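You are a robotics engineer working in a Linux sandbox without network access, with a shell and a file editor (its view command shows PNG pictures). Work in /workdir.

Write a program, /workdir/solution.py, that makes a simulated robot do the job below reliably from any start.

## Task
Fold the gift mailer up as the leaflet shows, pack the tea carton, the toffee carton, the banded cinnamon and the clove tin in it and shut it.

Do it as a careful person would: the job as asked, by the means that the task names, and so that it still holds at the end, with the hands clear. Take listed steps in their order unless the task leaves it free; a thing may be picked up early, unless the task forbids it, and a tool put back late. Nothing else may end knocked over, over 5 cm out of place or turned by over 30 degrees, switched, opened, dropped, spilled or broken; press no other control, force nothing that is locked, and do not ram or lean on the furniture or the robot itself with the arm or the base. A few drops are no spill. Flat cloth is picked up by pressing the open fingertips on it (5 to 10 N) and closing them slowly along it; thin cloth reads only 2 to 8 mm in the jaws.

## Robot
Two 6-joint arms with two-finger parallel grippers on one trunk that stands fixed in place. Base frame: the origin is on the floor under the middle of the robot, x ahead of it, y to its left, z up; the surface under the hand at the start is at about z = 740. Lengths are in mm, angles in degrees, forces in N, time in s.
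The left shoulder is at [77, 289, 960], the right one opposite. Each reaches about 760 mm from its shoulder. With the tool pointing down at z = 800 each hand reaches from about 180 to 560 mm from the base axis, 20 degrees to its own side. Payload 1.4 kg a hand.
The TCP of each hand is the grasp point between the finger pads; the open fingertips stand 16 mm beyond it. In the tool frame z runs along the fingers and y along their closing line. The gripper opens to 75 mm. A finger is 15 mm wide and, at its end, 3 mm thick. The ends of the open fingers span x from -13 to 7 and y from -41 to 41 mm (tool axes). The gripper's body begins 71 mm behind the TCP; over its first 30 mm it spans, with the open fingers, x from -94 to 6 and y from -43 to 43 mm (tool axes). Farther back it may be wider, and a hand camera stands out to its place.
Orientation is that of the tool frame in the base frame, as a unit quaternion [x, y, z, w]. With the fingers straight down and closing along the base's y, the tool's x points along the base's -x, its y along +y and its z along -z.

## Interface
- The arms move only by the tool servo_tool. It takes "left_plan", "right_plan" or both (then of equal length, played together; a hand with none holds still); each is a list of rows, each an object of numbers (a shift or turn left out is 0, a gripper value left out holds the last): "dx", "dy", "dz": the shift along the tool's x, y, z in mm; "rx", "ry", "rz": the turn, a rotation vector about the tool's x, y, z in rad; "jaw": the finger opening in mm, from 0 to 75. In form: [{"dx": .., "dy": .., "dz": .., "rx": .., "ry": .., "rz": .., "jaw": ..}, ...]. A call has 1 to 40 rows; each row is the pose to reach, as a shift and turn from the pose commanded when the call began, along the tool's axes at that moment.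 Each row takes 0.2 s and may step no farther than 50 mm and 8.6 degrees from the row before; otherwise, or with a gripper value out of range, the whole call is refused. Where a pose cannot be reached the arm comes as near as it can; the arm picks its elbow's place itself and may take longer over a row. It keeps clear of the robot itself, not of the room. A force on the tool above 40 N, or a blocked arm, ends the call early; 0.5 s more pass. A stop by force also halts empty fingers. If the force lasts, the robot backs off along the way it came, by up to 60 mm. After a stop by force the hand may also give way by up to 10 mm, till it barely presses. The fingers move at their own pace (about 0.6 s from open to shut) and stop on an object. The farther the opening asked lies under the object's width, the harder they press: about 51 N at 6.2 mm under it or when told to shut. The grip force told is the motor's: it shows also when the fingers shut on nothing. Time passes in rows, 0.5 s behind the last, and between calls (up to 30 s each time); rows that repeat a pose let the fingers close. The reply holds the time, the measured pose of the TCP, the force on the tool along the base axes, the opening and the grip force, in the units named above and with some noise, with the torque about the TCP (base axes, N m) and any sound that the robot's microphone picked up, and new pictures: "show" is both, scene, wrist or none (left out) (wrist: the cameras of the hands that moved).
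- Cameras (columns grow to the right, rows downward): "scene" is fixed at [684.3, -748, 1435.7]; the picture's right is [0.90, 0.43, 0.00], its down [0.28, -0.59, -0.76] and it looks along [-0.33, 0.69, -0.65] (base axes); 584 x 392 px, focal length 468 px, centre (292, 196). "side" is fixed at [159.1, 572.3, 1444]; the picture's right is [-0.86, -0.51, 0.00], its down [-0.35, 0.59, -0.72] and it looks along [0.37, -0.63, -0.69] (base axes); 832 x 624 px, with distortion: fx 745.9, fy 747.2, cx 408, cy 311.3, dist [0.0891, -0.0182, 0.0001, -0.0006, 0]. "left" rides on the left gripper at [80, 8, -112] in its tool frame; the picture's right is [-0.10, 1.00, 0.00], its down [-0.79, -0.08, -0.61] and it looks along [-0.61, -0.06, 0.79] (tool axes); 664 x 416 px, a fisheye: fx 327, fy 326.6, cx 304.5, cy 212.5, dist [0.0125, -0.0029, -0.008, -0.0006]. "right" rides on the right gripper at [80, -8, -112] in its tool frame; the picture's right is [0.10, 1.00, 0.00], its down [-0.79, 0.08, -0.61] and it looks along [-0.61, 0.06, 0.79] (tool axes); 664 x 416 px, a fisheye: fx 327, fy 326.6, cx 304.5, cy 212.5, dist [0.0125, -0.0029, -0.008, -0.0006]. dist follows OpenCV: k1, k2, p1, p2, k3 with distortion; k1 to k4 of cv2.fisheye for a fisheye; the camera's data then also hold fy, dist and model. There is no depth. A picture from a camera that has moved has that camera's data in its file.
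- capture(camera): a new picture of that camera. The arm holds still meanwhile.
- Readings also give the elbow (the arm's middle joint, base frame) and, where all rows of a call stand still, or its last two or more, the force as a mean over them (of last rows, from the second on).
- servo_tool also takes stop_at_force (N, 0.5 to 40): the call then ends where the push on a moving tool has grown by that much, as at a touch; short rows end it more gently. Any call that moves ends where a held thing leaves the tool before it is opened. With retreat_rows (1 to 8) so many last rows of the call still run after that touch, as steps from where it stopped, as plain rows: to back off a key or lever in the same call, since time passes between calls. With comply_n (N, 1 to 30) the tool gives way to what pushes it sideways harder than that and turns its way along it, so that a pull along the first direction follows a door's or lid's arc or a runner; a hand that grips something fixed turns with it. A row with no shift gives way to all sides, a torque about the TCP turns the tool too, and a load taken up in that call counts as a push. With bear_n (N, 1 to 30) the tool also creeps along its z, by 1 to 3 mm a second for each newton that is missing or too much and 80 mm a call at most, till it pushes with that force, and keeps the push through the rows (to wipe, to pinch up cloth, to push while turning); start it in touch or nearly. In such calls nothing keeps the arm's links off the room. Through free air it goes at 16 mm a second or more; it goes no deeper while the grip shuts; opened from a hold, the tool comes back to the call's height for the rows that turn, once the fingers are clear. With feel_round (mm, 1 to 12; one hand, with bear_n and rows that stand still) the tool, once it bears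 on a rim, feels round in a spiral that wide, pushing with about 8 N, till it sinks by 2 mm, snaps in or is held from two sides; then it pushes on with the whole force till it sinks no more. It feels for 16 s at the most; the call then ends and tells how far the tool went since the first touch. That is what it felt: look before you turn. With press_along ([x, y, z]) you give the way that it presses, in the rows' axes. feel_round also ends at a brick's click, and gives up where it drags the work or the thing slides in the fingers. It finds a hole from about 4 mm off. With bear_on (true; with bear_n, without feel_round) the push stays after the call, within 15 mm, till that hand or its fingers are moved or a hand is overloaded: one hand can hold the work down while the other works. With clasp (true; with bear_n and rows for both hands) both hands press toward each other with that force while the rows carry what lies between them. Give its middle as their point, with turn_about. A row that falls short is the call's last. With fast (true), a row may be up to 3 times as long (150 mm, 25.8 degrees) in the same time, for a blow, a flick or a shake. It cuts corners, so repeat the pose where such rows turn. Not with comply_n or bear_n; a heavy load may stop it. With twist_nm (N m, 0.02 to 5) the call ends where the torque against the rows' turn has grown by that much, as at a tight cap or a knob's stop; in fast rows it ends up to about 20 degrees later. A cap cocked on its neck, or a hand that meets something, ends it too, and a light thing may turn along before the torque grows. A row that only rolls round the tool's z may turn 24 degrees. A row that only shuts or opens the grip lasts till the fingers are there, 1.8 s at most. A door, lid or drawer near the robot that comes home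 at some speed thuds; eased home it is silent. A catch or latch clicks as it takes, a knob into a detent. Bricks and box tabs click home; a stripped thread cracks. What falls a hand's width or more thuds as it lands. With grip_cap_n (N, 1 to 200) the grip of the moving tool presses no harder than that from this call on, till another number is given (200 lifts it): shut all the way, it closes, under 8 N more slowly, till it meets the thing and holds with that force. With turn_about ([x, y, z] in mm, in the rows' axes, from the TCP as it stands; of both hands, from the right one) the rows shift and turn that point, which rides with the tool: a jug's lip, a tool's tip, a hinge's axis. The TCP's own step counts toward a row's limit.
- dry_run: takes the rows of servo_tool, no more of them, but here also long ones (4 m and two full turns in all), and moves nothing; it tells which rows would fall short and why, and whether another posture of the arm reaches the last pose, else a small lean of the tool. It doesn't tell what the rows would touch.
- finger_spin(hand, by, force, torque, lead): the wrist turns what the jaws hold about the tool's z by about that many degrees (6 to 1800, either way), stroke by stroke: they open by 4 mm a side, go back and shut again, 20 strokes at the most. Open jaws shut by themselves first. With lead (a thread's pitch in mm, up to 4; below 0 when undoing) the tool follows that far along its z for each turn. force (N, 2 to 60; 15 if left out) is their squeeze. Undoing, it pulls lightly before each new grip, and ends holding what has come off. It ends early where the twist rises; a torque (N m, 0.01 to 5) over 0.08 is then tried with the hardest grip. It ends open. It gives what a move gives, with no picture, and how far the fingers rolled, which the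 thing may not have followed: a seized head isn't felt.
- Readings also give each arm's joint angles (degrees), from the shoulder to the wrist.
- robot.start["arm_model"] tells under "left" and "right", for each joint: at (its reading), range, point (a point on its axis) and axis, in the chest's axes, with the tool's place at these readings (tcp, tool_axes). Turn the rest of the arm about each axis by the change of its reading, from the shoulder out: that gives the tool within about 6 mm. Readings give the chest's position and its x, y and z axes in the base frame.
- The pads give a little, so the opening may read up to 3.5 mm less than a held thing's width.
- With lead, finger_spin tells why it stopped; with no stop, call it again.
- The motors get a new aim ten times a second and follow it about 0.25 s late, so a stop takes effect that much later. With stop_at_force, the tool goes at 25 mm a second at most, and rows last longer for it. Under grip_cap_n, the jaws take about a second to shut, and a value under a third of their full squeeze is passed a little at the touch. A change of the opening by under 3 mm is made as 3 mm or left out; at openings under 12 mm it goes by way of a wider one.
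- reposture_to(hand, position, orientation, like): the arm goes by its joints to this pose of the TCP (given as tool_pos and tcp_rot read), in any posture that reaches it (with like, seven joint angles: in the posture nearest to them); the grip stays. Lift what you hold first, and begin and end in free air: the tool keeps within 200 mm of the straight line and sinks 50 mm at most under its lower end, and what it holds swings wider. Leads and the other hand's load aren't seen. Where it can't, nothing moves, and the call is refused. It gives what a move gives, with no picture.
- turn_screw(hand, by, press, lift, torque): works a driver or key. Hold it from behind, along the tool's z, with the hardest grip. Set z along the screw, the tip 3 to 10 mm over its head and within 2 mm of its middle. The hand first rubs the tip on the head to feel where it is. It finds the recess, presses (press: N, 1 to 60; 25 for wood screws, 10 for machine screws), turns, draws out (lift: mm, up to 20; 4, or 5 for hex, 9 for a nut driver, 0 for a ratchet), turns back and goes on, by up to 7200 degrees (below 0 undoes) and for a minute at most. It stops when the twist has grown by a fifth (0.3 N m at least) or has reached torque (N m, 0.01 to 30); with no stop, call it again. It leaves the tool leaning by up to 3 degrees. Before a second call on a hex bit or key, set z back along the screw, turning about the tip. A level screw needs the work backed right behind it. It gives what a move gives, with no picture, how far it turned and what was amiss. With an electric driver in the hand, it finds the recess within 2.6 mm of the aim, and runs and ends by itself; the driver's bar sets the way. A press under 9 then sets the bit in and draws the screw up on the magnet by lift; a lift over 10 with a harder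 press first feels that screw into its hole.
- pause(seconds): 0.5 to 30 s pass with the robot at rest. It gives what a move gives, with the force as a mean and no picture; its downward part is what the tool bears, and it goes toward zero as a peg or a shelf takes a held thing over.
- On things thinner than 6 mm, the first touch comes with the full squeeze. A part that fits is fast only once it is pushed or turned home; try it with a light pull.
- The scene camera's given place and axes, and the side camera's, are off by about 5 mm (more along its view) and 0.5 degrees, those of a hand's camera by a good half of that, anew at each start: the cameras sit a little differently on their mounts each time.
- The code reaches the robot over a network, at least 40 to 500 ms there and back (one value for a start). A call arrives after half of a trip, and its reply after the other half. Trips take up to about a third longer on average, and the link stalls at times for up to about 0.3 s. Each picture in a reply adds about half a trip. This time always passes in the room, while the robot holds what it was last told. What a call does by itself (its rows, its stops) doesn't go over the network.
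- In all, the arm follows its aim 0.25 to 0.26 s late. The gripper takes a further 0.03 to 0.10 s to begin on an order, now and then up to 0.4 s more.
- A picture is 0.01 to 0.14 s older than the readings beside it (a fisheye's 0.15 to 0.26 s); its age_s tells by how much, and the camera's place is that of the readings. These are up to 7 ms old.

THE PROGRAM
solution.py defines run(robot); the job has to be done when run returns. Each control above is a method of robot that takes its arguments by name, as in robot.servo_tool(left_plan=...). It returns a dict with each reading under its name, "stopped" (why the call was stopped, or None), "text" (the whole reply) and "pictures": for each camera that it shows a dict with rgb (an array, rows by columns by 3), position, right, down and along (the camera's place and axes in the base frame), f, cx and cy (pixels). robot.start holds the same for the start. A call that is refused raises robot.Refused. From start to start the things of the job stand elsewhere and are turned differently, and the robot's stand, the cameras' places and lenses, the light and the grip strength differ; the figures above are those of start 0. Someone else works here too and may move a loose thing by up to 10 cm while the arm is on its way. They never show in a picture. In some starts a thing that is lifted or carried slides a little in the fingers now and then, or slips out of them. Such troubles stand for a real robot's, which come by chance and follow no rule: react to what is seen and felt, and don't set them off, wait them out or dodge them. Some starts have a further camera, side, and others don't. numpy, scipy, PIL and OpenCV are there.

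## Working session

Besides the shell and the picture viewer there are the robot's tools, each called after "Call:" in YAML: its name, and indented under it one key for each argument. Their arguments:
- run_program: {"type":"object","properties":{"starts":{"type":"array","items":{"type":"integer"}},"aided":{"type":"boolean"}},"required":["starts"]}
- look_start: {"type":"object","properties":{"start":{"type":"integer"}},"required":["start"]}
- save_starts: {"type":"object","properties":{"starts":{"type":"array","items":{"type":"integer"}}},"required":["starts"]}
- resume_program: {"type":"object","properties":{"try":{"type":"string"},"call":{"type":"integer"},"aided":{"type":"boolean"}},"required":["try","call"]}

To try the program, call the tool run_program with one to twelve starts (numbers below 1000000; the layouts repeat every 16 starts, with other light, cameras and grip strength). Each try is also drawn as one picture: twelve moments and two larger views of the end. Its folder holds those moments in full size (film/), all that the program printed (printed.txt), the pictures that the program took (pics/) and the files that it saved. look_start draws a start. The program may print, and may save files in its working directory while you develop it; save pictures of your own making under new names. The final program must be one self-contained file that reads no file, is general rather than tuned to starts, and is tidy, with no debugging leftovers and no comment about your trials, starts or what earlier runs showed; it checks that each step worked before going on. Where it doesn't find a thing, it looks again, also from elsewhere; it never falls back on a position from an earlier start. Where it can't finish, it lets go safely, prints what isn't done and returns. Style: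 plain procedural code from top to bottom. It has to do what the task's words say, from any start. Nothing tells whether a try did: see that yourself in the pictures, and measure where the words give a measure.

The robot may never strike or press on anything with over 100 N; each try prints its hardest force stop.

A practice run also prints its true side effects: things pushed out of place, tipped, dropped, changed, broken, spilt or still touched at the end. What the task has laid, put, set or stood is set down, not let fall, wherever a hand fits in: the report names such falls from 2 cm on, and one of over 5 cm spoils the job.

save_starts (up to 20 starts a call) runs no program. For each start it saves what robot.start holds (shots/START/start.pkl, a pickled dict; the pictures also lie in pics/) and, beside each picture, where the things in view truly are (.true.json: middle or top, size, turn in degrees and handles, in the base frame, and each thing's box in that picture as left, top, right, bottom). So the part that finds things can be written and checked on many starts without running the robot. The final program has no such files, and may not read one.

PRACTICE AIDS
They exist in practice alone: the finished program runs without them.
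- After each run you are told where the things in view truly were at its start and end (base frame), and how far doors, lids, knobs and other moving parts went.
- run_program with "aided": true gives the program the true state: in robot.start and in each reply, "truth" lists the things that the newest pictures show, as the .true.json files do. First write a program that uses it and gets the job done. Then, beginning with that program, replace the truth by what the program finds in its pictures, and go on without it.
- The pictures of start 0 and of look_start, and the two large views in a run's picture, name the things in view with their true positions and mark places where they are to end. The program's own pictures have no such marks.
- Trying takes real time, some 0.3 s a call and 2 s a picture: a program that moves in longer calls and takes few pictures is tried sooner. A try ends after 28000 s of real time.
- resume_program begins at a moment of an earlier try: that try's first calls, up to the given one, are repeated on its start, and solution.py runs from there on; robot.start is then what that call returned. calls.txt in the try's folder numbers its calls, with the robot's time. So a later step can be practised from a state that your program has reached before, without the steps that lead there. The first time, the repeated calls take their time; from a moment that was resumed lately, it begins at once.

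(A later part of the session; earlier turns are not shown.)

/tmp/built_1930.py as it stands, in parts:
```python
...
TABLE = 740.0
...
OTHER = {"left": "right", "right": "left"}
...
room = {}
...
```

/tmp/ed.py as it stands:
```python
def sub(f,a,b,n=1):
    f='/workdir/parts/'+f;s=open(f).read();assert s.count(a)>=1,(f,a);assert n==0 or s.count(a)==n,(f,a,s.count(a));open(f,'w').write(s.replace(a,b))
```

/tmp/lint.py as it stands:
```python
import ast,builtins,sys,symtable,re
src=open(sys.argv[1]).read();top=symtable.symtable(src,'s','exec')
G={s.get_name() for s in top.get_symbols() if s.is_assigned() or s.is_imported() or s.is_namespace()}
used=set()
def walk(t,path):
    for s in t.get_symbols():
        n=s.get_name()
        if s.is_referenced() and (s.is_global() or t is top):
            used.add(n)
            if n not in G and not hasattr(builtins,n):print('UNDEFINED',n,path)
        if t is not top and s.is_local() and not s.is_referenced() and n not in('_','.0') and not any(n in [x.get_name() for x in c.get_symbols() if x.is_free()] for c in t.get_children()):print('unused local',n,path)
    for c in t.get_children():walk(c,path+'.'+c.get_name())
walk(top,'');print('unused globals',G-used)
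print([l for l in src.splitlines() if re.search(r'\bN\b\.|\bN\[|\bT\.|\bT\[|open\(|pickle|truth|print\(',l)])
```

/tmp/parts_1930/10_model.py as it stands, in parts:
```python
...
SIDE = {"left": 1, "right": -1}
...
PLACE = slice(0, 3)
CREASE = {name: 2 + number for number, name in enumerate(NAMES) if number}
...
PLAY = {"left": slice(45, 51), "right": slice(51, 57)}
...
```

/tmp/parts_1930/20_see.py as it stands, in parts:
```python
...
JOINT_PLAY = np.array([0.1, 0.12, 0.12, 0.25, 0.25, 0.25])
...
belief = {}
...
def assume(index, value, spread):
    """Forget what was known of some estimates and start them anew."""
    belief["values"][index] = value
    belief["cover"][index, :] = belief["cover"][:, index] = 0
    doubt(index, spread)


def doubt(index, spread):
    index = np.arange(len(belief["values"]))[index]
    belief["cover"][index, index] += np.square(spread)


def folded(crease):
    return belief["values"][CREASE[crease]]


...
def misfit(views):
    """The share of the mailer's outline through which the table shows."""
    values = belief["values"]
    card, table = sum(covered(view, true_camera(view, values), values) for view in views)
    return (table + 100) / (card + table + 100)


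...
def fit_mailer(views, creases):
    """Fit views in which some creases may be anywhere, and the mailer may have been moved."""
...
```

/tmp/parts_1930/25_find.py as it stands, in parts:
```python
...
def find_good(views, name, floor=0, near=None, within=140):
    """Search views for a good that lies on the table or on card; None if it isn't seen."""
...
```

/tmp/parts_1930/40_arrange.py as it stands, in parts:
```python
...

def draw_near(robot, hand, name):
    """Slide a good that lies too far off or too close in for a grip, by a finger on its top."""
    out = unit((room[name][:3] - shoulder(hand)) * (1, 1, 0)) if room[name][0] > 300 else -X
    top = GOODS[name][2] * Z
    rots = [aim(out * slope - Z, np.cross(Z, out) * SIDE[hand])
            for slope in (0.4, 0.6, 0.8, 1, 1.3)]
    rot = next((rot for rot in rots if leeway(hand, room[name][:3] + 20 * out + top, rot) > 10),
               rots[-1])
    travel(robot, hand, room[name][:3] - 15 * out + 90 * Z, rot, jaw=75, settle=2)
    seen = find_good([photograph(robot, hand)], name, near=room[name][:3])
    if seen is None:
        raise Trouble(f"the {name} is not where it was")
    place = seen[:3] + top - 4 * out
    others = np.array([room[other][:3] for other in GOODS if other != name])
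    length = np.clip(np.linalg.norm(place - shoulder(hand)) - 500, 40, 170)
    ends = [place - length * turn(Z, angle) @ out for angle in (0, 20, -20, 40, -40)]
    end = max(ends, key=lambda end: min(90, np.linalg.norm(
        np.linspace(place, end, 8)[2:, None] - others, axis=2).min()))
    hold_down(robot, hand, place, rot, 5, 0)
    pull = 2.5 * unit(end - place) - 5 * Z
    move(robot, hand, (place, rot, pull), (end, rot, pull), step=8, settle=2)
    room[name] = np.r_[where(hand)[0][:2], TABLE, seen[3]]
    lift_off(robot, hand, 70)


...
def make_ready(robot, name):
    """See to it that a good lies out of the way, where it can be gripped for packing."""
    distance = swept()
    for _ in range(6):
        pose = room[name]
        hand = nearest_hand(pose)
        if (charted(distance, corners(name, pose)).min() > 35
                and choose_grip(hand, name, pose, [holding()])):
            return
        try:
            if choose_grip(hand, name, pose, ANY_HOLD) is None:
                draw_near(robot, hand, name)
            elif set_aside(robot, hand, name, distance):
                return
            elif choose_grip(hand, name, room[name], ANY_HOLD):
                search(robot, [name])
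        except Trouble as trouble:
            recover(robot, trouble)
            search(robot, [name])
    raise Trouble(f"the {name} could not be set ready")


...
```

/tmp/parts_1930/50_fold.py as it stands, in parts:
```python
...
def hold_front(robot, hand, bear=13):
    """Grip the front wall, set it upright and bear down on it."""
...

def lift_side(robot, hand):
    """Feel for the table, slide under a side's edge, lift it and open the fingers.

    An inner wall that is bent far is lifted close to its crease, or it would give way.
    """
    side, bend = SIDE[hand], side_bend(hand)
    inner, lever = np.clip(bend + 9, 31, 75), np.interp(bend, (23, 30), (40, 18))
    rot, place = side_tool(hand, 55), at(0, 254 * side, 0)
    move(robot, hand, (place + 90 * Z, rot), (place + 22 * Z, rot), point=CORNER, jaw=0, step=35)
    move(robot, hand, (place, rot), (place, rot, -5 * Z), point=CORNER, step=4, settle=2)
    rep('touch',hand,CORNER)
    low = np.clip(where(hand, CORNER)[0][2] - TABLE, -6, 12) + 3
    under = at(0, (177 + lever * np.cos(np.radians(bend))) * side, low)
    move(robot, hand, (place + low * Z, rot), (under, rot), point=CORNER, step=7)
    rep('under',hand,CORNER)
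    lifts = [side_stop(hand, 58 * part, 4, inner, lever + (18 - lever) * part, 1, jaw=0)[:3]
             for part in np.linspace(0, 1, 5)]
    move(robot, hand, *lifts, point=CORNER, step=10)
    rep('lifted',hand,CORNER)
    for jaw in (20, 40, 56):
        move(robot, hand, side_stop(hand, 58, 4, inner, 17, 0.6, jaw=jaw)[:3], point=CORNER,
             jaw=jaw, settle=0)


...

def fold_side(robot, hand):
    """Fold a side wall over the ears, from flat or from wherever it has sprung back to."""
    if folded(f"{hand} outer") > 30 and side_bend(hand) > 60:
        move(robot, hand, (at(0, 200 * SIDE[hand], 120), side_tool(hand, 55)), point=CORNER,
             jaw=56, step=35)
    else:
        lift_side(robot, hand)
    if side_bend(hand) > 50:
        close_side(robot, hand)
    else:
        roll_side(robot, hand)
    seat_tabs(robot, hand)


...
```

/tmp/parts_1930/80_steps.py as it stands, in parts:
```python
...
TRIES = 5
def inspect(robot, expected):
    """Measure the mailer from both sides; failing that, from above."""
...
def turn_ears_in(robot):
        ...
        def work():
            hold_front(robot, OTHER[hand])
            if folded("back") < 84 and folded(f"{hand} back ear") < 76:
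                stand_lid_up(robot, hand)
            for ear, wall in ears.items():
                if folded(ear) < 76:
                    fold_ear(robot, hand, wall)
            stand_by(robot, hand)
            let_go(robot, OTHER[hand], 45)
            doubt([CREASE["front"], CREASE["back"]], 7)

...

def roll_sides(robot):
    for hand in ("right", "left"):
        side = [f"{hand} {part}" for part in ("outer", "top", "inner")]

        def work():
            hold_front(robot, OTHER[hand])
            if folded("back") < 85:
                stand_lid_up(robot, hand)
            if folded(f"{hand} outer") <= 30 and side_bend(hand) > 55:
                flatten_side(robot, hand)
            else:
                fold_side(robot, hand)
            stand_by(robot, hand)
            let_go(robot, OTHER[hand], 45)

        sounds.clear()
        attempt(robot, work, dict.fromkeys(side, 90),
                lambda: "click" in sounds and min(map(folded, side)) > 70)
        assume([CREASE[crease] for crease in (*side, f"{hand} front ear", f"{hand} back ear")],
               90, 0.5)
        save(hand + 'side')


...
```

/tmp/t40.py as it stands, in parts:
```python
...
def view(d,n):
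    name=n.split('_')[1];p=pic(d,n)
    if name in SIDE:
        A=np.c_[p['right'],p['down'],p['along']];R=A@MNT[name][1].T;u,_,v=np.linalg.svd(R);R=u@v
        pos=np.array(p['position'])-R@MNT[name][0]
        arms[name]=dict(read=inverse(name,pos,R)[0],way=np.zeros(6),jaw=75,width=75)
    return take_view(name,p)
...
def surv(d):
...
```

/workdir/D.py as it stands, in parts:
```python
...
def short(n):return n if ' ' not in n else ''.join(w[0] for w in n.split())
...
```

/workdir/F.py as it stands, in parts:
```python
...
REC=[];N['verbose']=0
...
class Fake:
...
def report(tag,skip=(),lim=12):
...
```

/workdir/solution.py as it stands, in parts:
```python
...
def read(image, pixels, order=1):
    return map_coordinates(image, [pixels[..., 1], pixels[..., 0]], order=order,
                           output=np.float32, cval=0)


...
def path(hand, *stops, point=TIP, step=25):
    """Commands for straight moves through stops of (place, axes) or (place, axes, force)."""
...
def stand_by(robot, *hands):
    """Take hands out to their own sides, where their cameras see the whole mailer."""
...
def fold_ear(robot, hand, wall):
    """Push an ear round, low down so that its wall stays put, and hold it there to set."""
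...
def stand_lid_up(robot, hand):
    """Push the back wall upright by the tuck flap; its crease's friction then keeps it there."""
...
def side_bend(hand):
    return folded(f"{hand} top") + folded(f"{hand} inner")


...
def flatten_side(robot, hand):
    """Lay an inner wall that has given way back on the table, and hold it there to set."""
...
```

View /workdir/runs/099_start97/film.png

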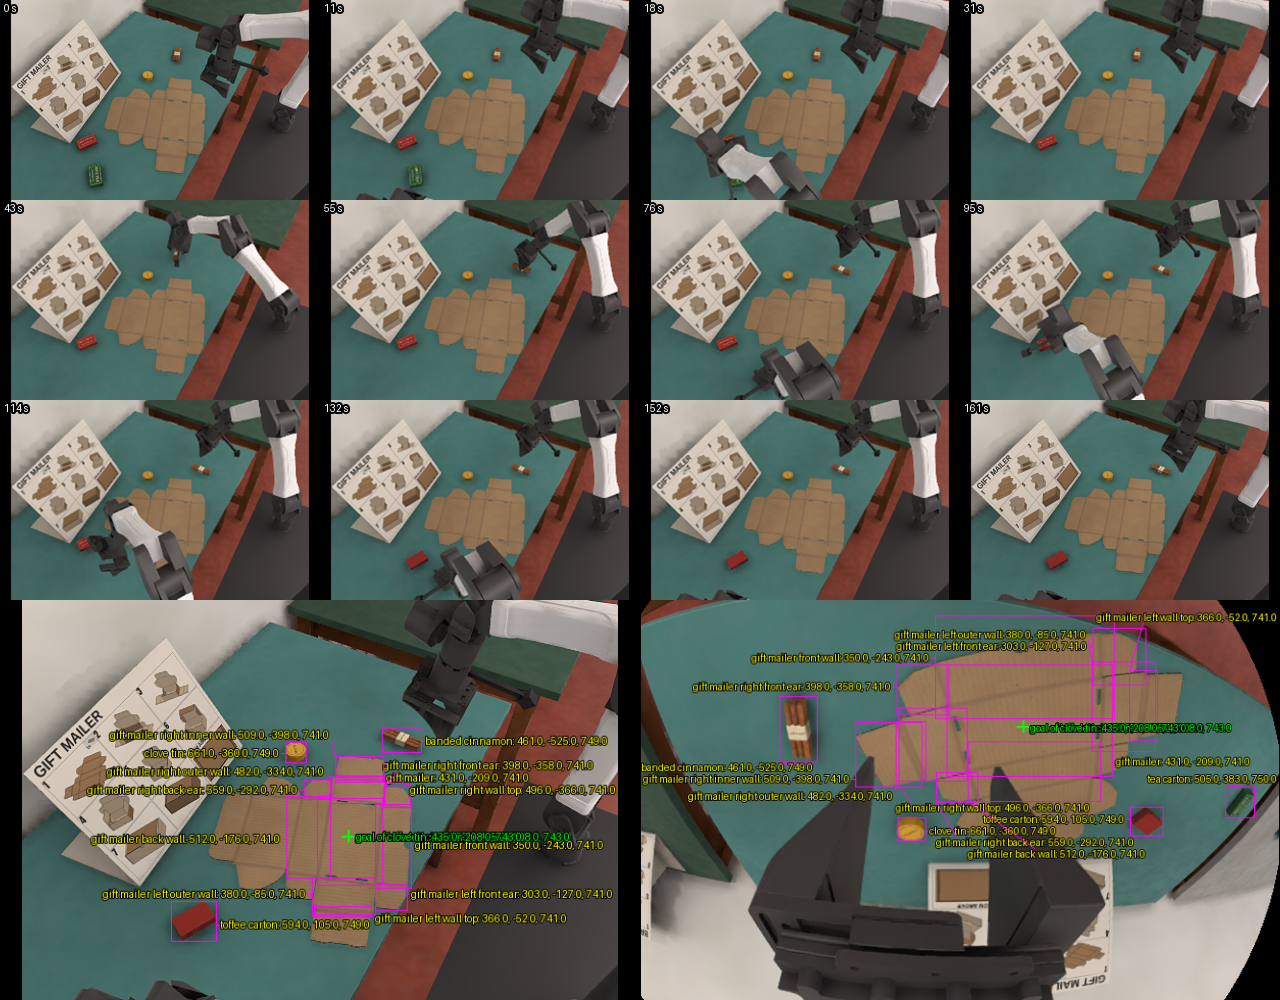

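```bash
cd /tmp; cat > t71.py <<'EOF'
from t40 import *
import D
D.LOG=open('/dev/null','w');D.fit_views=D._fit
def setc(**k):
    for n,a in k.items():
        for c in CREASE:
            if short(c)==n:assume(CREASE[c],a,3)
def show():return str(belief['values'][:3])+' '.join(f"{short(n)}={belief['values'][i]:.0f}" for n,i in CREASE.items() if abs(belief['values'][i])>1.5)
def insp(d,n,exp):
    doubt([CREASE[c] for c in('front','back','lid')],2.5)
    for c,a in exp.items():assume(CREASE[c],a,5)
    for h in SIDE:assume(PLAY[h],0,JOINT_PLAY)
    vs=[view(d,f'{n-2}_left'),view(d,f'{n-1}_right'),view(d,f'{n}_scene')];ok=fit_mailer(vs,exp);print(n,ok,show(),round(misfit(vs),3),flush=True);return vs
s=sys.argv[1];d='/workdir/runs/099_start'+s
if s=='97':
    vs=surv(d);print(belief['values'][:3],find_good(vs,'toffee carton'))
    for n in ('047','055','058','066','069','077'):print(n,find_good([view(d,n+'_left')],'toffee carton',near=np.array([660,70,740.])))
    sys.exit()
surv(d)
assume(PLACE,(398,3,-1),np.array([15,15,5]));setc(front=88,back=85,lfe=85,lbe=88,rfe=90,rbe=90,li=14,ri=90,rt=90,ro=90)
L={'left outer':90,'left top':90,'left inner':90}
a,*b={'103':(354,399,431,527),'108':(386,435,483,579,597)}[s]
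insp(d,a,{'left inner':14})
for n in b:insp(d,n,L)
EOF
for s in 97 103 108; do (timeout 45 python t71.py $s > o$s.txt 2>&1 &) ; done
python - <<'EOF'
import cv2,numpy as np
def g(s,n):return cv2.resize(cv2.imread(f'/workdir/runs/099_start{s}/pics/{n}.png'),(500,313))
rows=[[g(97,n) for n in('047_left','055_left','069_left','077_left')],[g(103,n) for n in('397_left','398_right','399_scene','525_left')],[g(108,n) for n in('384_left','433_left','481_left','529_left')],[g(108,n) for n in('577_left','595_left','434_right','578_right')]]
cv2.imwrite('/tmp/g.png',np.vstack([np.hstack(r) for r in rows]))
EOF
sleep 20; tail o97.txt o103.txt o108.txt
```

```text
==> o97.txt <==
[ 429.6 -209.1   22.2] [676.  64. 740.  54.]
047 [684.   56.5 740.   59.4]
055 [685.   69.  740.   59.4]
058 [684.   60.  740.   59.4]
066 [683.5  69.  740.   59.4]
069 [682.5  61.  740.   59.4]
077 [603.5 111.  740.   64.8]

==> o103.txt <==
354 True [394.5   3.    1.7]front=92 back=90 lfe=86 lbe=88 li=14 rfe=90 rbe=90 ro=91 rt=90 ri=90 0.001
399 True [396.    2.3   0.5]front=92 back=90 lfe=86 lbe=87 lo=92 lt=32 li=32 rfe=90 rbe=90 ro=91 rt=90 ri=90 0.003
431 True [395.7   2.5   0.1]front=92 back=89 lfe=86 lbe=87 lo=92 lt=32 li=32 rfe=90 rbe=90 ro=91 rt=89 ri=89 0.003

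==> o108.txt <==
386 True [391.1   2.7   1.2]front=93 back=88 lfe=85 lbe=87 li=13 rfe=90 rbe=90 ro=91 rt=90 ri=90 0.001
435 True [392.    1.9   0.3]front=93 back=89 lid=-2 lfe=84 lbe=87 lo=-10 lt=28 li=28 rfe=89 rbe=90 ro=92 rt=90 ri=90 0.001
483 True [393.6   3.7  -0.3]front=93 back=90 lid=-2 lfe=84 lbe=87 lo=-5 lt=22 li=22 rfe=88 rbe=88 ro=92 rt=90 ri=90 0.001
```

View /tmp/g.png

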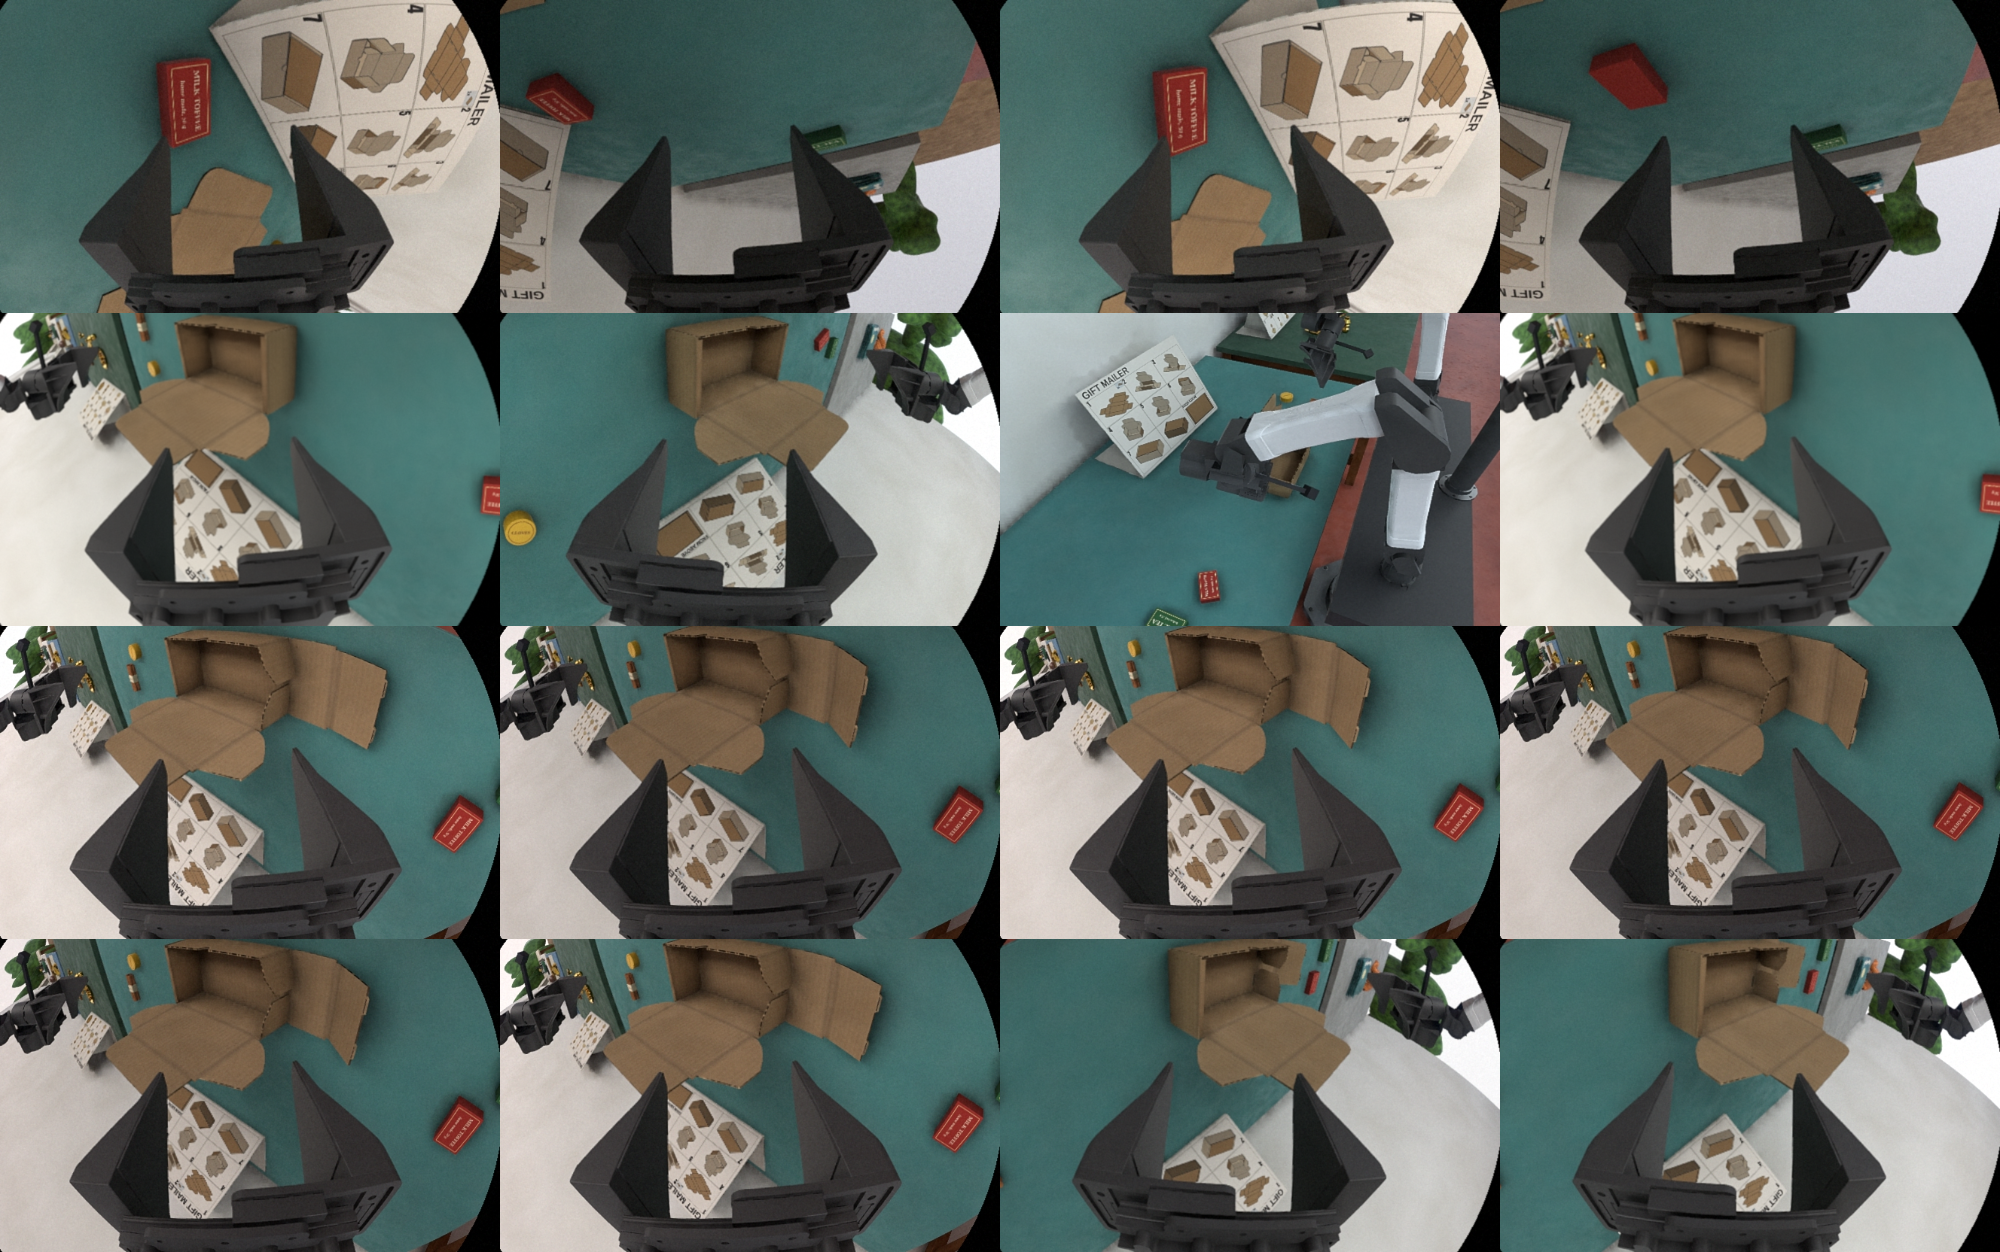

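```bash
cd /tmp && cat > e202.py <<'EOF'
from ed import sub
sub('40_arrange.py','def draw_near(robot, hand, name):','def draw_near(robot, hand, name, beyond):')
sub('40_arrange.py','place = seen[:3] + top - 4 * out','place = seen[:3] + top + beyond * out')
sub('40_arrange.py','''    for _ in range(6):
        pose = room[name]''','''    for number in range(10):
        pose = room[name]''')
sub('40_arrange.py','draw_near(robot, hand, name)\n','draw_near(robot, hand, name, min(7 * number - 4, 10))\n')
sub('50_fold.py','def lift_side(robot, hand):','def lift_side(robot, hand, clearance):')
sub('50_fold.py','- TABLE, -6, 12) + 3','- TABLE, -6, 12) + clearance')
sub('50_fold.py','def fold_side(robot, hand):','def fold_side(robot, hand, clearance):')
sub('50_fold.py','        lift_side(robot, hand)\n','        lift_side(robot, hand, clearance)\n')
sub('80_steps.py','''"top", "inner")]

        def work():
            hold_front(robot, OTHER[hand])
            if folded("back") < 85:''','''"top", "inner")]
        clearances = cycle((3, -4, -9))

        def work():
            if folded(f"{hand} outer") <= 30 and folded(f"{hand} top") > 15:
                inspect(robot, dict(zip(side, (0, 3, 20))))
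            hold_front(robot, OTHER[hand])
            if folded("back") < 85:''')
sub('80_steps.py','fold_side(robot, hand)\n','fold_side(robot, hand, next(clearances))\n')
sub('80_steps.py','lambda: "click" in sounds and min(map(folded, side)) > 70)','lambda: "click" in sounds and folded(f"{hand} outer") > 80)')
EOF
python e202.py; sed -i 's/^for n in b:insp(d,n,L)/for n in b[:2]:insp(d,n,{"left outer":0,"left top":3,"left inner":20})/' t71.py; (timeout 40 python t71.py 108 > o108b.txt 2>&1 &); cd /workdir && python build.py /tmp/built_2000.py && python /tmp/lint.py /tmp/built_2000.py | grep -v 'unused local' | cut -c1-100; diff /tmp/built_1930.py /tmp/built_2000.py; grep -n -A3 '"click" in sounds' /tmp/built_1710.py; sed -n '/^def find_turn/,/^def fit_mailer/p' parts/20_see.py; sleep 12; cat /tmp/o108b.txt /tmp/o108.txt /tmp/o103.txt
```

```text
2008 lines; long: []
unused globals {'run'}
['        across = aim(point - camera[0], camera[1][:, 0]).T[:2]', 'def footprint(place):', '    pie
1085c1085
< def draw_near(robot, hand, name):
---
> def draw_near(robot, hand, name, beyond):
1097c1097
<     place = seen[:3] + top - 4 * out
---
>     place = seen[:3] + top + beyond * out
1137c1137
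<     for _ in range(6):
---
>     for number in range(10):
1145c1145
<                 draw_near(robot, hand, name)
---
>                 draw_near(robot, hand, name, min(7 * number - 4, 10))
1574c1574
< def lift_side(robot, hand):
---
> def lift_side(robot, hand, clearance):
1584c1584
<     low = np.clip(where(hand, CORNER)[0][2] - TABLE, -6, 12) + 3
---
>     low = np.clip(where(hand, CORNER)[0][2] - TABLE, -6, 12) + clearance
1616c1616
< def fold_side(robot, hand):
---
> def fold_side(robot, hand, clearance):
1622c1622
<         lift_side(robot, hand)
---
>         lift_side(robot, hand, clearance)
1908a1909
>         clearances = cycle((3, -4, -9))
1910a1912,1913
>             if folded(f"{hand} outer") <= 30 and folded(f"{hand} top") > 15:
>                 inspect(robot, dict(zip(side, (0, 3, 20))))
1917c1920
<                 fold_side(robot, hand)
---
>                 fold_side(robot, hand, next(clearances))
1923c1926
<                 lambda: "click" in sounds and min(map(folded, side)) > 70)
---
>                 lambda: "click" in sounds and folded(f"{hand} outer") > 80)
1581:        if "click" in sounds:
1582-            break
1583-    move(robot, hand, (place, rot), (place + 30 * Z, side_tool(hand, 0)), point=palm, jaw=25)
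1584-    let_go(robot, hand, 25, 55)
--
1859:                lambda: "click" in sounds and folded(side[0]) > 75)
1860-        assume([CREASE[crease] for crease in (*side, f"{hand} front ear", f"{hand} back ear")],
1861-               90, 0.5)
1862-
def find_turn(views, creases):
    """By how much these creases, turned alike, differ from the belief, over their whole range."""
    def score(change):
        values = belief["values"].copy()
        values[[CREASE[crease] for crease in creases]] += change
        return sum(support(view, values) for view in views) + 4 * (abs(change) < 10)

    mean = np.mean([folded(crease) for crease in creases])
    return max(np.arange(-25, 115, 5) - mean // 5 * 5, key=score)


def rescan(views, creases):
    """Search for creases one after another; the angles of those that are not as believed.

    A side's top is too narrow to be seen by itself, so it is turned along with its inner wall.
    """
    changed = {}
    for crease in creases:
        group = {crease, crease.replace("top", "inner")}
        change = find_turn(views, group)
        if abs(change) > 11:
            for member in group:
                belief["values"][CREASE[member]] += change
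                changed[member] = folded(member)
    return changed


def fit_mailer(views, creases):
386 True [391.1   2.7   1.2]front=93 back=88 lfe=85 lbe=87 li=13 rfe=90 rbe=90 ro=91 rt=90 ri=90 0.001
435 True [391.8   2.1   0.4]front=93 back=89 lfe=85 lbe=87 lt=9 li=26 rfe=89 rbe=90 ro=91 rt=90 ri=90 0.001
483 True [393.5   3.6  -0.3]front=93 back=90 lid=-2 lfe=85 lbe=87 lt=9 li=26 rfe=88 rbe=88 ro=91 rt=90 ri=90 0.001
386 True [391.1   2.7   1.2]front=93 back=88 lfe=85 lbe=87 li=13 rfe=90 rbe=90 ro=91 rt=90 ri=90 0.001
435 True [392.    1.9   0.3]front=93 back=89 lid=-2 lfe=84 lbe=87 lo=-10 lt=28 li=28 rfe=89 rbe=90 ro=92 rt=90 ri=90 0.001
483 True [393.6   3.7  -0.3]front=93 back=90 lid=-2 lfe=84 lbe=87 lo=-5 lt=22 li=22 rfe=88 rbe=88 ro=92 rt=90 ri=90 0.001
579 True [394.8   5.4  -1.6]front=92 back=90 lid=-2 lfe=84 lbe=87 lo=-5 lt=23 li=23 rfe=87 rbe=87 ro=92 rt=90 ri=90 0.001
597 True [395.3   6.2  -2. ]front=92 back=90 lid=-2 lfe=84 lbe=87 lo=-11 lt=20 li=20 rfe=87 rbe=87 ro=92 rt=89 ri=91 0.001
354 True [394.5   3.    1.7]front=92 back=90 lfe=86 lbe=88 li=14 rfe=90 rbe=90 ro=91 rt=90 ri=90 0.001
399 True [396.    2.3   0.5]front=92 back=90 lfe=86 lbe=87 lo=92 lt=32 li=32 rfe=90 rbe=90 ro=91 rt=90 ri=90 0.003
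431 True [395.7   2.5   0.1]front=92 back=89 lfe=86 lbe=87 lo=92 lt=32 li=32 rfe=90 rbe=90 ro=91 rt=89 ri=89 0.003
527 True [395.2   2.6  -1. ]front=92 back=89 lfe=86 lbe=86 lo=93 lt=31 li=32 rfe=90 rbe=90 ro=91 rt=89 ri=89 0.003
```

```bash
cd /tmp && python - <<'EOF'
f='/workdir/parts/80_steps.py';s=open(f).read()
a=s.index('        clearances = cycle((3, -4, -9))');b=s.index('            stand_by(robot, hand)',a)
s=s[:a]+'''        tries = iter(range(TRIES))

        def work():
            stayed_down = next(tries) > 0 and folded(f"{hand} outer") <= 30
            if stayed_down:
                inspect(robot, dict(zip(side, (0, 3, 20))))
            hold_front(robot, OTHER[hand])
            if folded("back") < 85:
                stand_lid_up(robot, hand)
            if not stayed_down:
                fold_side(robot, hand, 3)
            elif side_bend(hand) > 55:
                flatten_side(robot, hand)
            else:
                for wall in ("back", "front"):
                    fold_ear(robot, hand, wall)
                stand_by(robot, hand)
                fold_side(robot, hand, -2)
'''+s[b:]
s=s.replace('folded(f"{hand} outer") > 80)','folded(f"{hand} outer") > 75)')
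s=s.replace('def roll_sides(robot):\n','def roll_sides(robot):\n    """Roll both sides. Where one stays down, its ears are turned in farther, as they may bar it."""\n')
open(f,'w').write(s)
EOF
cat > t72.py <<'EOF'
import sys;sys.path.insert(0,'/workdir')
from F import *
for h in ('left','right'):
    r=Fake(395,0,0,front=90,back=88,lfe=85,lbe=88,rfe=85,rbe=88,**{h[0]+'i':30,h[0]+'t':9})
    D.glance=lambda *a:None
    D.stand_by(r,'left','right');D.hold_front(r,OTHER[h]);REC.clear()
    for w in('back','front'):D.fold_ear(r,h,w);report(f'{h} {w}')
    D.stand_by(r,h);D.fold_side(r,h,-2);print('ok')
EOF
cd /workdir && python build.py /tmp/built_2001.py && python /tmp/lint.py /tmp/built_2001.py | grep -v 'unused local' | cut -c1-80; sed -n '/^def roll_sides/,/^def pack_goods/p' /tmp/built_2001.py; timeout 40 python /tmp/t72.py; cp /tmp/built_2001.py solution.py; cp -r parts /tmp/parts_2001; python -c "import solution"
```

```text
2015 lines; long: []
unused globals {'run'}
['        across = aim(point - camera[0], camera[1][:, 0]).T[:2]', 'def footprin
def roll_sides(robot):
    """Roll both sides. Where one stays down, its ears are turned in farther, as they may bar it."""
    for hand in ("right", "left"):
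        side = [f"{hand} {part}" for part in ("outer", "top", "inner")]
        tries = iter(range(TRIES))

        def work():
            stayed_down = next(tries) > 0 and folded(f"{hand} outer") <= 30
            if stayed_down:
                inspect(robot, dict(zip(side, (0, 3, 20))))
            hold_front(robot, OTHER[hand])
            if folded("back") < 85:
                stand_lid_up(robot, hand)
            if not stayed_down:
                fold_side(robot, hand, 3)
            elif side_bend(hand) > 55:
                flatten_side(robot, hand)
            else:
                for wall in ("back", "front"):
                    fold_ear(robot, hand, wall)
                stand_by(robot, hand)
                fold_side(robot, hand, -2)
            stand_by(robot, hand)
            let_go(robot, OTHER[hand], 45)

        sounds.clear()
        attempt(robot, work, dict.fromkeys(side, 90),
                lambda: "click" in sounds and folded(f"{hand} outer") > 75)
        assume([CREASE[crease] for crease in (*side, f"{hand} front ear", f"{hand} back ear")],
               90, 0.5)


def pack_goods(robot):
left back l n=32 room 20(J3) apart 121 | lfe finger -1@20 | lbe finger -1@19 | li body 8@9
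left front l n=45 room 21(J3) apart 92 | front finger 3@35 | lfe finger -1@37 | li cam 2@35
ok
right back r n=32 room 20(J3) apart 121 | rfe finger -1@20 | rbe finger -1@19 | ri body 8@9
right front r n=45 room 21(J3) apart 92 | front finger 3@35 | rfe finger -1@37 | ri cam 2@35
ok
```

Call:
run_program:
  starts: [112,113,114,115,117,118,119,120,122,124]

```text
start 112: the program ran to its end; ended at 1259 s after 538 calls; force stops 0; side effects: none; picture: runs/100_start112/film.png
truly, at the start (base frame, mm): gift mailer middle [407.0, -79.0, 741.0], turned -86.0 degrees; tea carton middle [349.0, 224.0, 750.0], turned -67.0 degrees; gift mailer inside top [411.0, -79.0, 743.0], turned -86.0 degrees; toffee carton middle [481.0, 204.0, 749.0], turned -55.0 degrees; banded cinnamon middle [443.0, -408.0, 749.0], turned 21.0 degrees; clove tin middle [331.0, -341.0, 749.0], turned -28.0 degrees; gift mailer left front ear middle [312.0, 40.0, 741.0], turned to -0.0 degrees (shut 90.0, open 0.0); gift mailer right front ear middle [329.0, -210.0, 741.0], turned to -0.0 degrees (shut 90.0, open 0.0); gift mailer right inner wall middle [420.0, -283.0, 741.0], turned to 0.0 degrees (shut 90.0, open 0.0); gift mailer right wall top middle [418.0, -249.0, 741.0], turned to 0.0 degrees (shut 90.0, open 0.0); gift mailer right outer wall middle [416.0, -214.0, 741.0], turned to -0.0 degrees (shut 90.0, open 0.0); gift mailer left outer wall middle [398.0, 55.0, 741.0], turned to -0.0 degrees (shut 90.0, open 0.0); gift mailer left wall top middle [396.0, 90.0, 741.0], turned to 0.0 degrees (shut 90.0, open 0.0); gift mailer left inner wall middle [394.0, 124.0, 741.0], turned to 0.0 degrees (shut 90.0, open 0.0); gift mailer front wall middle [319.0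, -85.0, 741.0], turned to 0.0 degrees (shut 90.0, open 0.0); gift mailer right back ear middle [501.0, -198.0, 741.0], turned to 0.0 degrees (shut 90.0, open 0.0)
truly, at the end (base frame, mm): gift mailer middle [389.0, -13.0, 741.0], turned -90.0 degrees; tea carton middle [390.0, -23.0, 753.0], turned 0.0 degrees; gift mailer inside top [393.0, -13.0, 743.0], turned -90.0 degrees; toffee carton middle [387.0, 41.0, 752.0], turned -1.0 degrees; banded cinnamon middle [392.0, -76.0, 752.0], turned 0.0 degrees; clove tin middle [397.0, -20.0, 772.0], turned 9.0 degrees; gift mailer right wall top middle [389.0, -113.0, 805.0], turned to 89.5 degrees (shut 90.0, open 0.0); gift mailer left wall top middle [390.0, 87.0, 805.0], turned to 88.2 degrees (shut 90.0, open 0.0); gift mailer right outer wall middle [389.0, -117.0, 773.0], turned to 89.6 degrees (shut 90.0, open 0.0); gift mailer right front ear middle [357.0, -113.0, 772.0], turned to 89.5 degrees (shut 90.0, open 0.0); gift mailer right lid wing middle [390.0, -104.0, 780.0], turned to 92.9 degrees (shut 90.0, open 0.0); gift mailer right inner wall middle [389.0, -109.0, 774.0], turned to 89.9 degrees (shut 90.0, open 0.0); gift mailer left outer wall middle [390.0, 90.0, 773.0], turned to 89.6 degrees (shut 90.0, open 0.0); gift mailer left front ear middle [359.0, 87.0, 772.0], turned to 89.5 degrees (shut 90.0, open 0.0); gift mailer left lid wing middle [391.0, 77.0, 780.0], turned to 94.6 degrees (shut 90.0, open 0.0); gift mailer right back ear middle [420.0, -113.0, 771.0], turned to 89.5 degrees (shut 90.0, open 0.0)
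truly, parts that move: gift mailer left front ear turns from 90 (shut) to 0 (open) degrees: -0 at the start, -8.9 to 155.5 on the way, 89.5 at the end; gift mailer right front ear turns from 90 (shut) to 0 (open) degrees: -0 at the start, -8.9 to 155.9 on the way, 89.5 at the end; gift mailer right inner wall turns from 90 (shut) to 0 (open) degrees: 0 at the start, 0 to 109.8 on the way, 89.9 at the end; gift mailer right wall top turns from 90 (shut) to 0 (open) degrees: 0 at the start, -0.2 to 98.5 on the way, 89.5 at the end; gift mailer right outer wall turns from 90 (shut) to 0 (open) degrees: -0 at the start, -0.1 to 90.5 on the way, 89.6 at the end; gift mailer left outer wall turns from 90 (shut) to 0 (open) degrees: -0 at the start, -0.3 to 90.5 on the way, 89.6 at the end; gift mailer left wall top turns from 90 (shut) to 0 (open) degrees: 0 at the start, -5.4 to 98.8 on the way, 88.2 at the end; gift mailer left inner wall turns from 90 (shut) to 0 (open) degrees: 0 at the start, -0.1 to 109.4 on the way, 91.2 at the end
trouble: the banded cinnamon was not gripped
done

start 113: the program ran to its end; ended at 1317 s after 566 calls; force stops 0; side effects: none; picture: runs/100_start113/film.png
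truly, at the start (base frame, mm): gift mailer middle [431.0, -209.0, 741.0], turned -68.0 degrees; tea carton middle [558.0, 156.0, 750.0], turned 133.0 degrees; gift mailer inside top [435.0, -208.0, 743.0], turned -68.0 degrees; toffee carton middle [676.0, 64.0, 749.0], turned -121.0 degrees; banded cinnamon middle [613.0, -562.0, 749.0], turned -70.0 degrees; clove tin middle [661.0, -360.0, 749.0], turned 131.0 degrees; gift mailer front wall middle [350.0, -243.0, 741.0], turned to 0.0 degrees (shut 90.0, open 0.0); gift mailer right front ear middle [398.0, -358.0, 741.0], turned to -0.0 degrees (shut 90.0, open 0.0); gift mailer left front ear middle [303.0, -127.0, 741.0], turned to -0.0 degrees (shut 90.0, open 0.0); gift mailer right outer wall middle [482.0, -334.0, 741.0], turned to -0.0 degrees (shut 90.0, open 0.0); gift mailer left outer wall middle [380.0, -85.0, 741.0], turned to -0.0 degrees (shut 90.0, open 0.0); gift mailer right wall top middle [496.0, -366.0, 741.0], turned to 0.0 degrees (shut 90.0, open 0.0); gift mailer left wall top middle [366.0, -52.0, 741.0], turned to 0.0 degrees (shut 90.0, open 0.0); gift mailer back wall middle [512.0, -176.0, 741.0], turned to -0.0 degrees (shut 90.0, open 0.0); gift mailer right inner wall middle [509.0, -398.0, 741.0], turned to 0.0 degrees (shut 90.0, open 0.0); gift mailer left inner wall middle [353.0, -21.0, 741.0], turned to 0.0 degrees (shut 90.0, open 0.0)
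truly, at the end (base frame, mm): gift mailer middle [381.0, 6.0, 741.0], turned -90.0 degrees; tea carton middle [381.0, 2.0, 753.0], turned 180.0 degrees; gift mailer inside top [385.0, 6.0, 743.0], turned -90.0 degrees; toffee carton middle [386.0, 62.0, 752.0], turned -180.0 degrees; banded cinnamon middle [382.0, -56.0, 752.0], turned 2.0 degrees; clove tin middle [394.0, -3.0, 772.0], turned 137.0 degrees; gift mailer right wall top middle [381.0, -94.0, 805.0], turned to 87.0 degrees (shut 90.0, open 0.0); gift mailer left wall top middle [380.0, 106.0, 805.0], turned to 85.4 degrees (shut 90.0, open 0.0); gift mailer right outer wall middle [381.0, -97.0, 773.0], turned to 89.6 degrees (shut 90.0, open 0.0); gift mailer right front ear middle [349.0, -94.0, 772.0], turned to 89.5 degrees (shut 90.0, open 0.0); gift mailer right lid wing middle [382.0, -84.0, 779.0], turned to 93.3 degrees (shut 90.0, open 0.0); gift mailer right inner wall middle [381.0, -90.0, 774.0], turned to 92.4 degrees (shut 90.0, open 0.0); gift mailer left outer wall middle [380.0, 110.0, 773.0], turned to 89.6 degrees (shut 90.0, open 0.0); gift mailer left front ear middle [349.0, 106.0, 772.0], turned to 89.5 degrees (shut 90.0, open 0.0); gift mailer left lid wing middle [381.0, 99.0, 779.0], turned to 89.0 degrees (shut 90.0, open 0.0); gift mailer left inner wall middle [380.0, 103.0, 774.0], turned to 93.9 degrees (shut 90.0, open 0.0)
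truly, parts that move: gift mailer front wall turns from 90 (shut) to 0 (open) degrees: 0 at the start, 0 to 139.4 on the way, 89.4 at the end; gift mailer right front ear turns from 90 (shut) to 0 (open) degrees: -0 at the start, -9.3 to 155.8 on the way, 89.5 at the end; gift mailer left front ear turns from 90 (shut) to 0 (open) degrees: -0 at the start, -9.3 to 155.5 on the way, 89.5 at the end; gift mailer right outer wall turns from 90 (shut) to 0 (open) degrees: -0 at the start, -0.2 to 90.4 on the way, 89.6 at the end; gift mailer left outer wall turns from 90 (shut) to 0 (open) degrees: -0 at the start, -1.1 to 90.4 on the way, 89.6 at the end; gift mailer right wall top turns from 90 (shut) to 0 (open) degrees: 0 at the start, -0.1 to 98.4 on the way, 87 at the end; gift mailer left wall top turns from 90 (shut) to 0 (open) degrees: 0 at the start, -5.2 to 98 on the way, 85.4 at the end; gift mailer back wall turns from 90 (shut) to 0 (open) degrees: -0 at the start, -0.1 to 149.9 on the way, 91 at the end
trouble: the right fingers missed the card
done

start 114: the program ran to its end; ended at 1281 s after 521 calls; force stops 0; side effects: none; picture: runs/100_start114/film.png
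truly, at the start (base frame, mm): gift mailer middle [384.0, 66.0, 741.0], turned -122.0 degrees; tea carton middle [286.0, 285.0, 750.0], turned 60.0 degrees; gift mailer inside top [387.0, 64.0, 743.0], turned -122.0 degrees; toffee carton middle [575.0, 330.0, 749.0], turned 11.0 degrees; banded cinnamon middle [357.0, -393.0, 749.0], turned 93.0 degrees; clove tin middle [326.0, -230.0, 749.0], turned -151.0 degrees; gift mailer front wall middle [309.0, 113.0, 741.0], turned to 0.0 degrees (shut 90.0, open 0.0); gift mailer right inner wall middle [274.0, -106.0, 741.0], turned to 0.0 degrees (shut 90.0, open 0.0); gift mailer left front ear middle [377.0, 218.0, 741.0], turned to -0.0 degrees (shut 90.0, open 0.0); gift mailer right wall top middle [293.0, -78.0, 741.0], turned to 0.0 degrees (shut 90.0, open 0.0); gift mailer right outer wall middle [311.0, -48.0, 741.0], turned to -0.0 degrees (shut 90.0, open 0.0); gift mailer right back ear middle [390.0, -86.0, 741.0], turned to 0.0 degrees (shut 90.0, open 0.0); gift mailer right front ear middle [244.0, 7.0, 741.0], turned to -0.0 degrees (shut 90.0, open 0.0); gift mailer left outer wall middle [456.0, 180.0, 741.0], turned to -0.0 degrees (shut 90.0, open 0.0); gift mailer right lid wing middle [470.0, -125.0, 741.0], turned to 0.0 degrees (shut 90.0, open 0.0); gift mailer left wall top middle [474.0, 210.0, 741.0], turned to 0.0 degrees (shut 90.0, open 0.0)
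truly, at the end (base frame, mm): gift mailer middle [374.0, -1.0, 741.0], turned -82.0 degrees; tea carton middle [380.0, -8.0, 753.0], turned 8.0 degrees; gift mailer inside top [378.0, -1.0, 743.0], turned -82.0 degrees; toffee carton middle [369.0, 53.0, 752.0], turned 8.0 degrees; banded cinnamon middle [392.0, -61.0, 752.0], turned -171.0 degrees; clove tin middle [389.0, -6.0, 772.0], turned -126.0 degrees; gift mailer left wall top middle [360.0, 98.0, 805.0], turned to 89.6 degrees (shut 90.0, open 0.0); gift mailer right wall top middle [389.0, -100.0, 805.0], turned to 88.7 degrees (shut 90.0, open 0.0); gift mailer left outer wall middle [360.0, 101.0, 773.0], turned to 89.6 degrees (shut 90.0, open 0.0); gift mailer left lid wing middle [362.0, 89.0, 779.0], turned to 93.3 degrees (shut 90.0, open 0.0); gift mailer left inner wall middle [361.0, 94.0, 774.0], turned to 89.8 degrees (shut 90.0, open 0.0); gift mailer right outer wall middle [389.0, -104.0, 773.0], turned to 89.6 degrees (shut 90.0, open 0.0); gift mailer left back ear middle [391.0, 102.0, 771.0], turned to 89.5 degrees (shut 90.0, open 0.0); gift mailer right lid wing middle [388.0, -90.0, 779.0], turned to 94.2 degrees (shut 90.0, open 0.0); gift mailer left front ear middle [329.0, 93.0, 772.0], turned to 89.5 degrees (shut 90.0, open 0.0); gift mailer right inner wall middle [388.0, -97.0, 774.0], turned to 90.7 degrees (shut 90.0, open 0.0)
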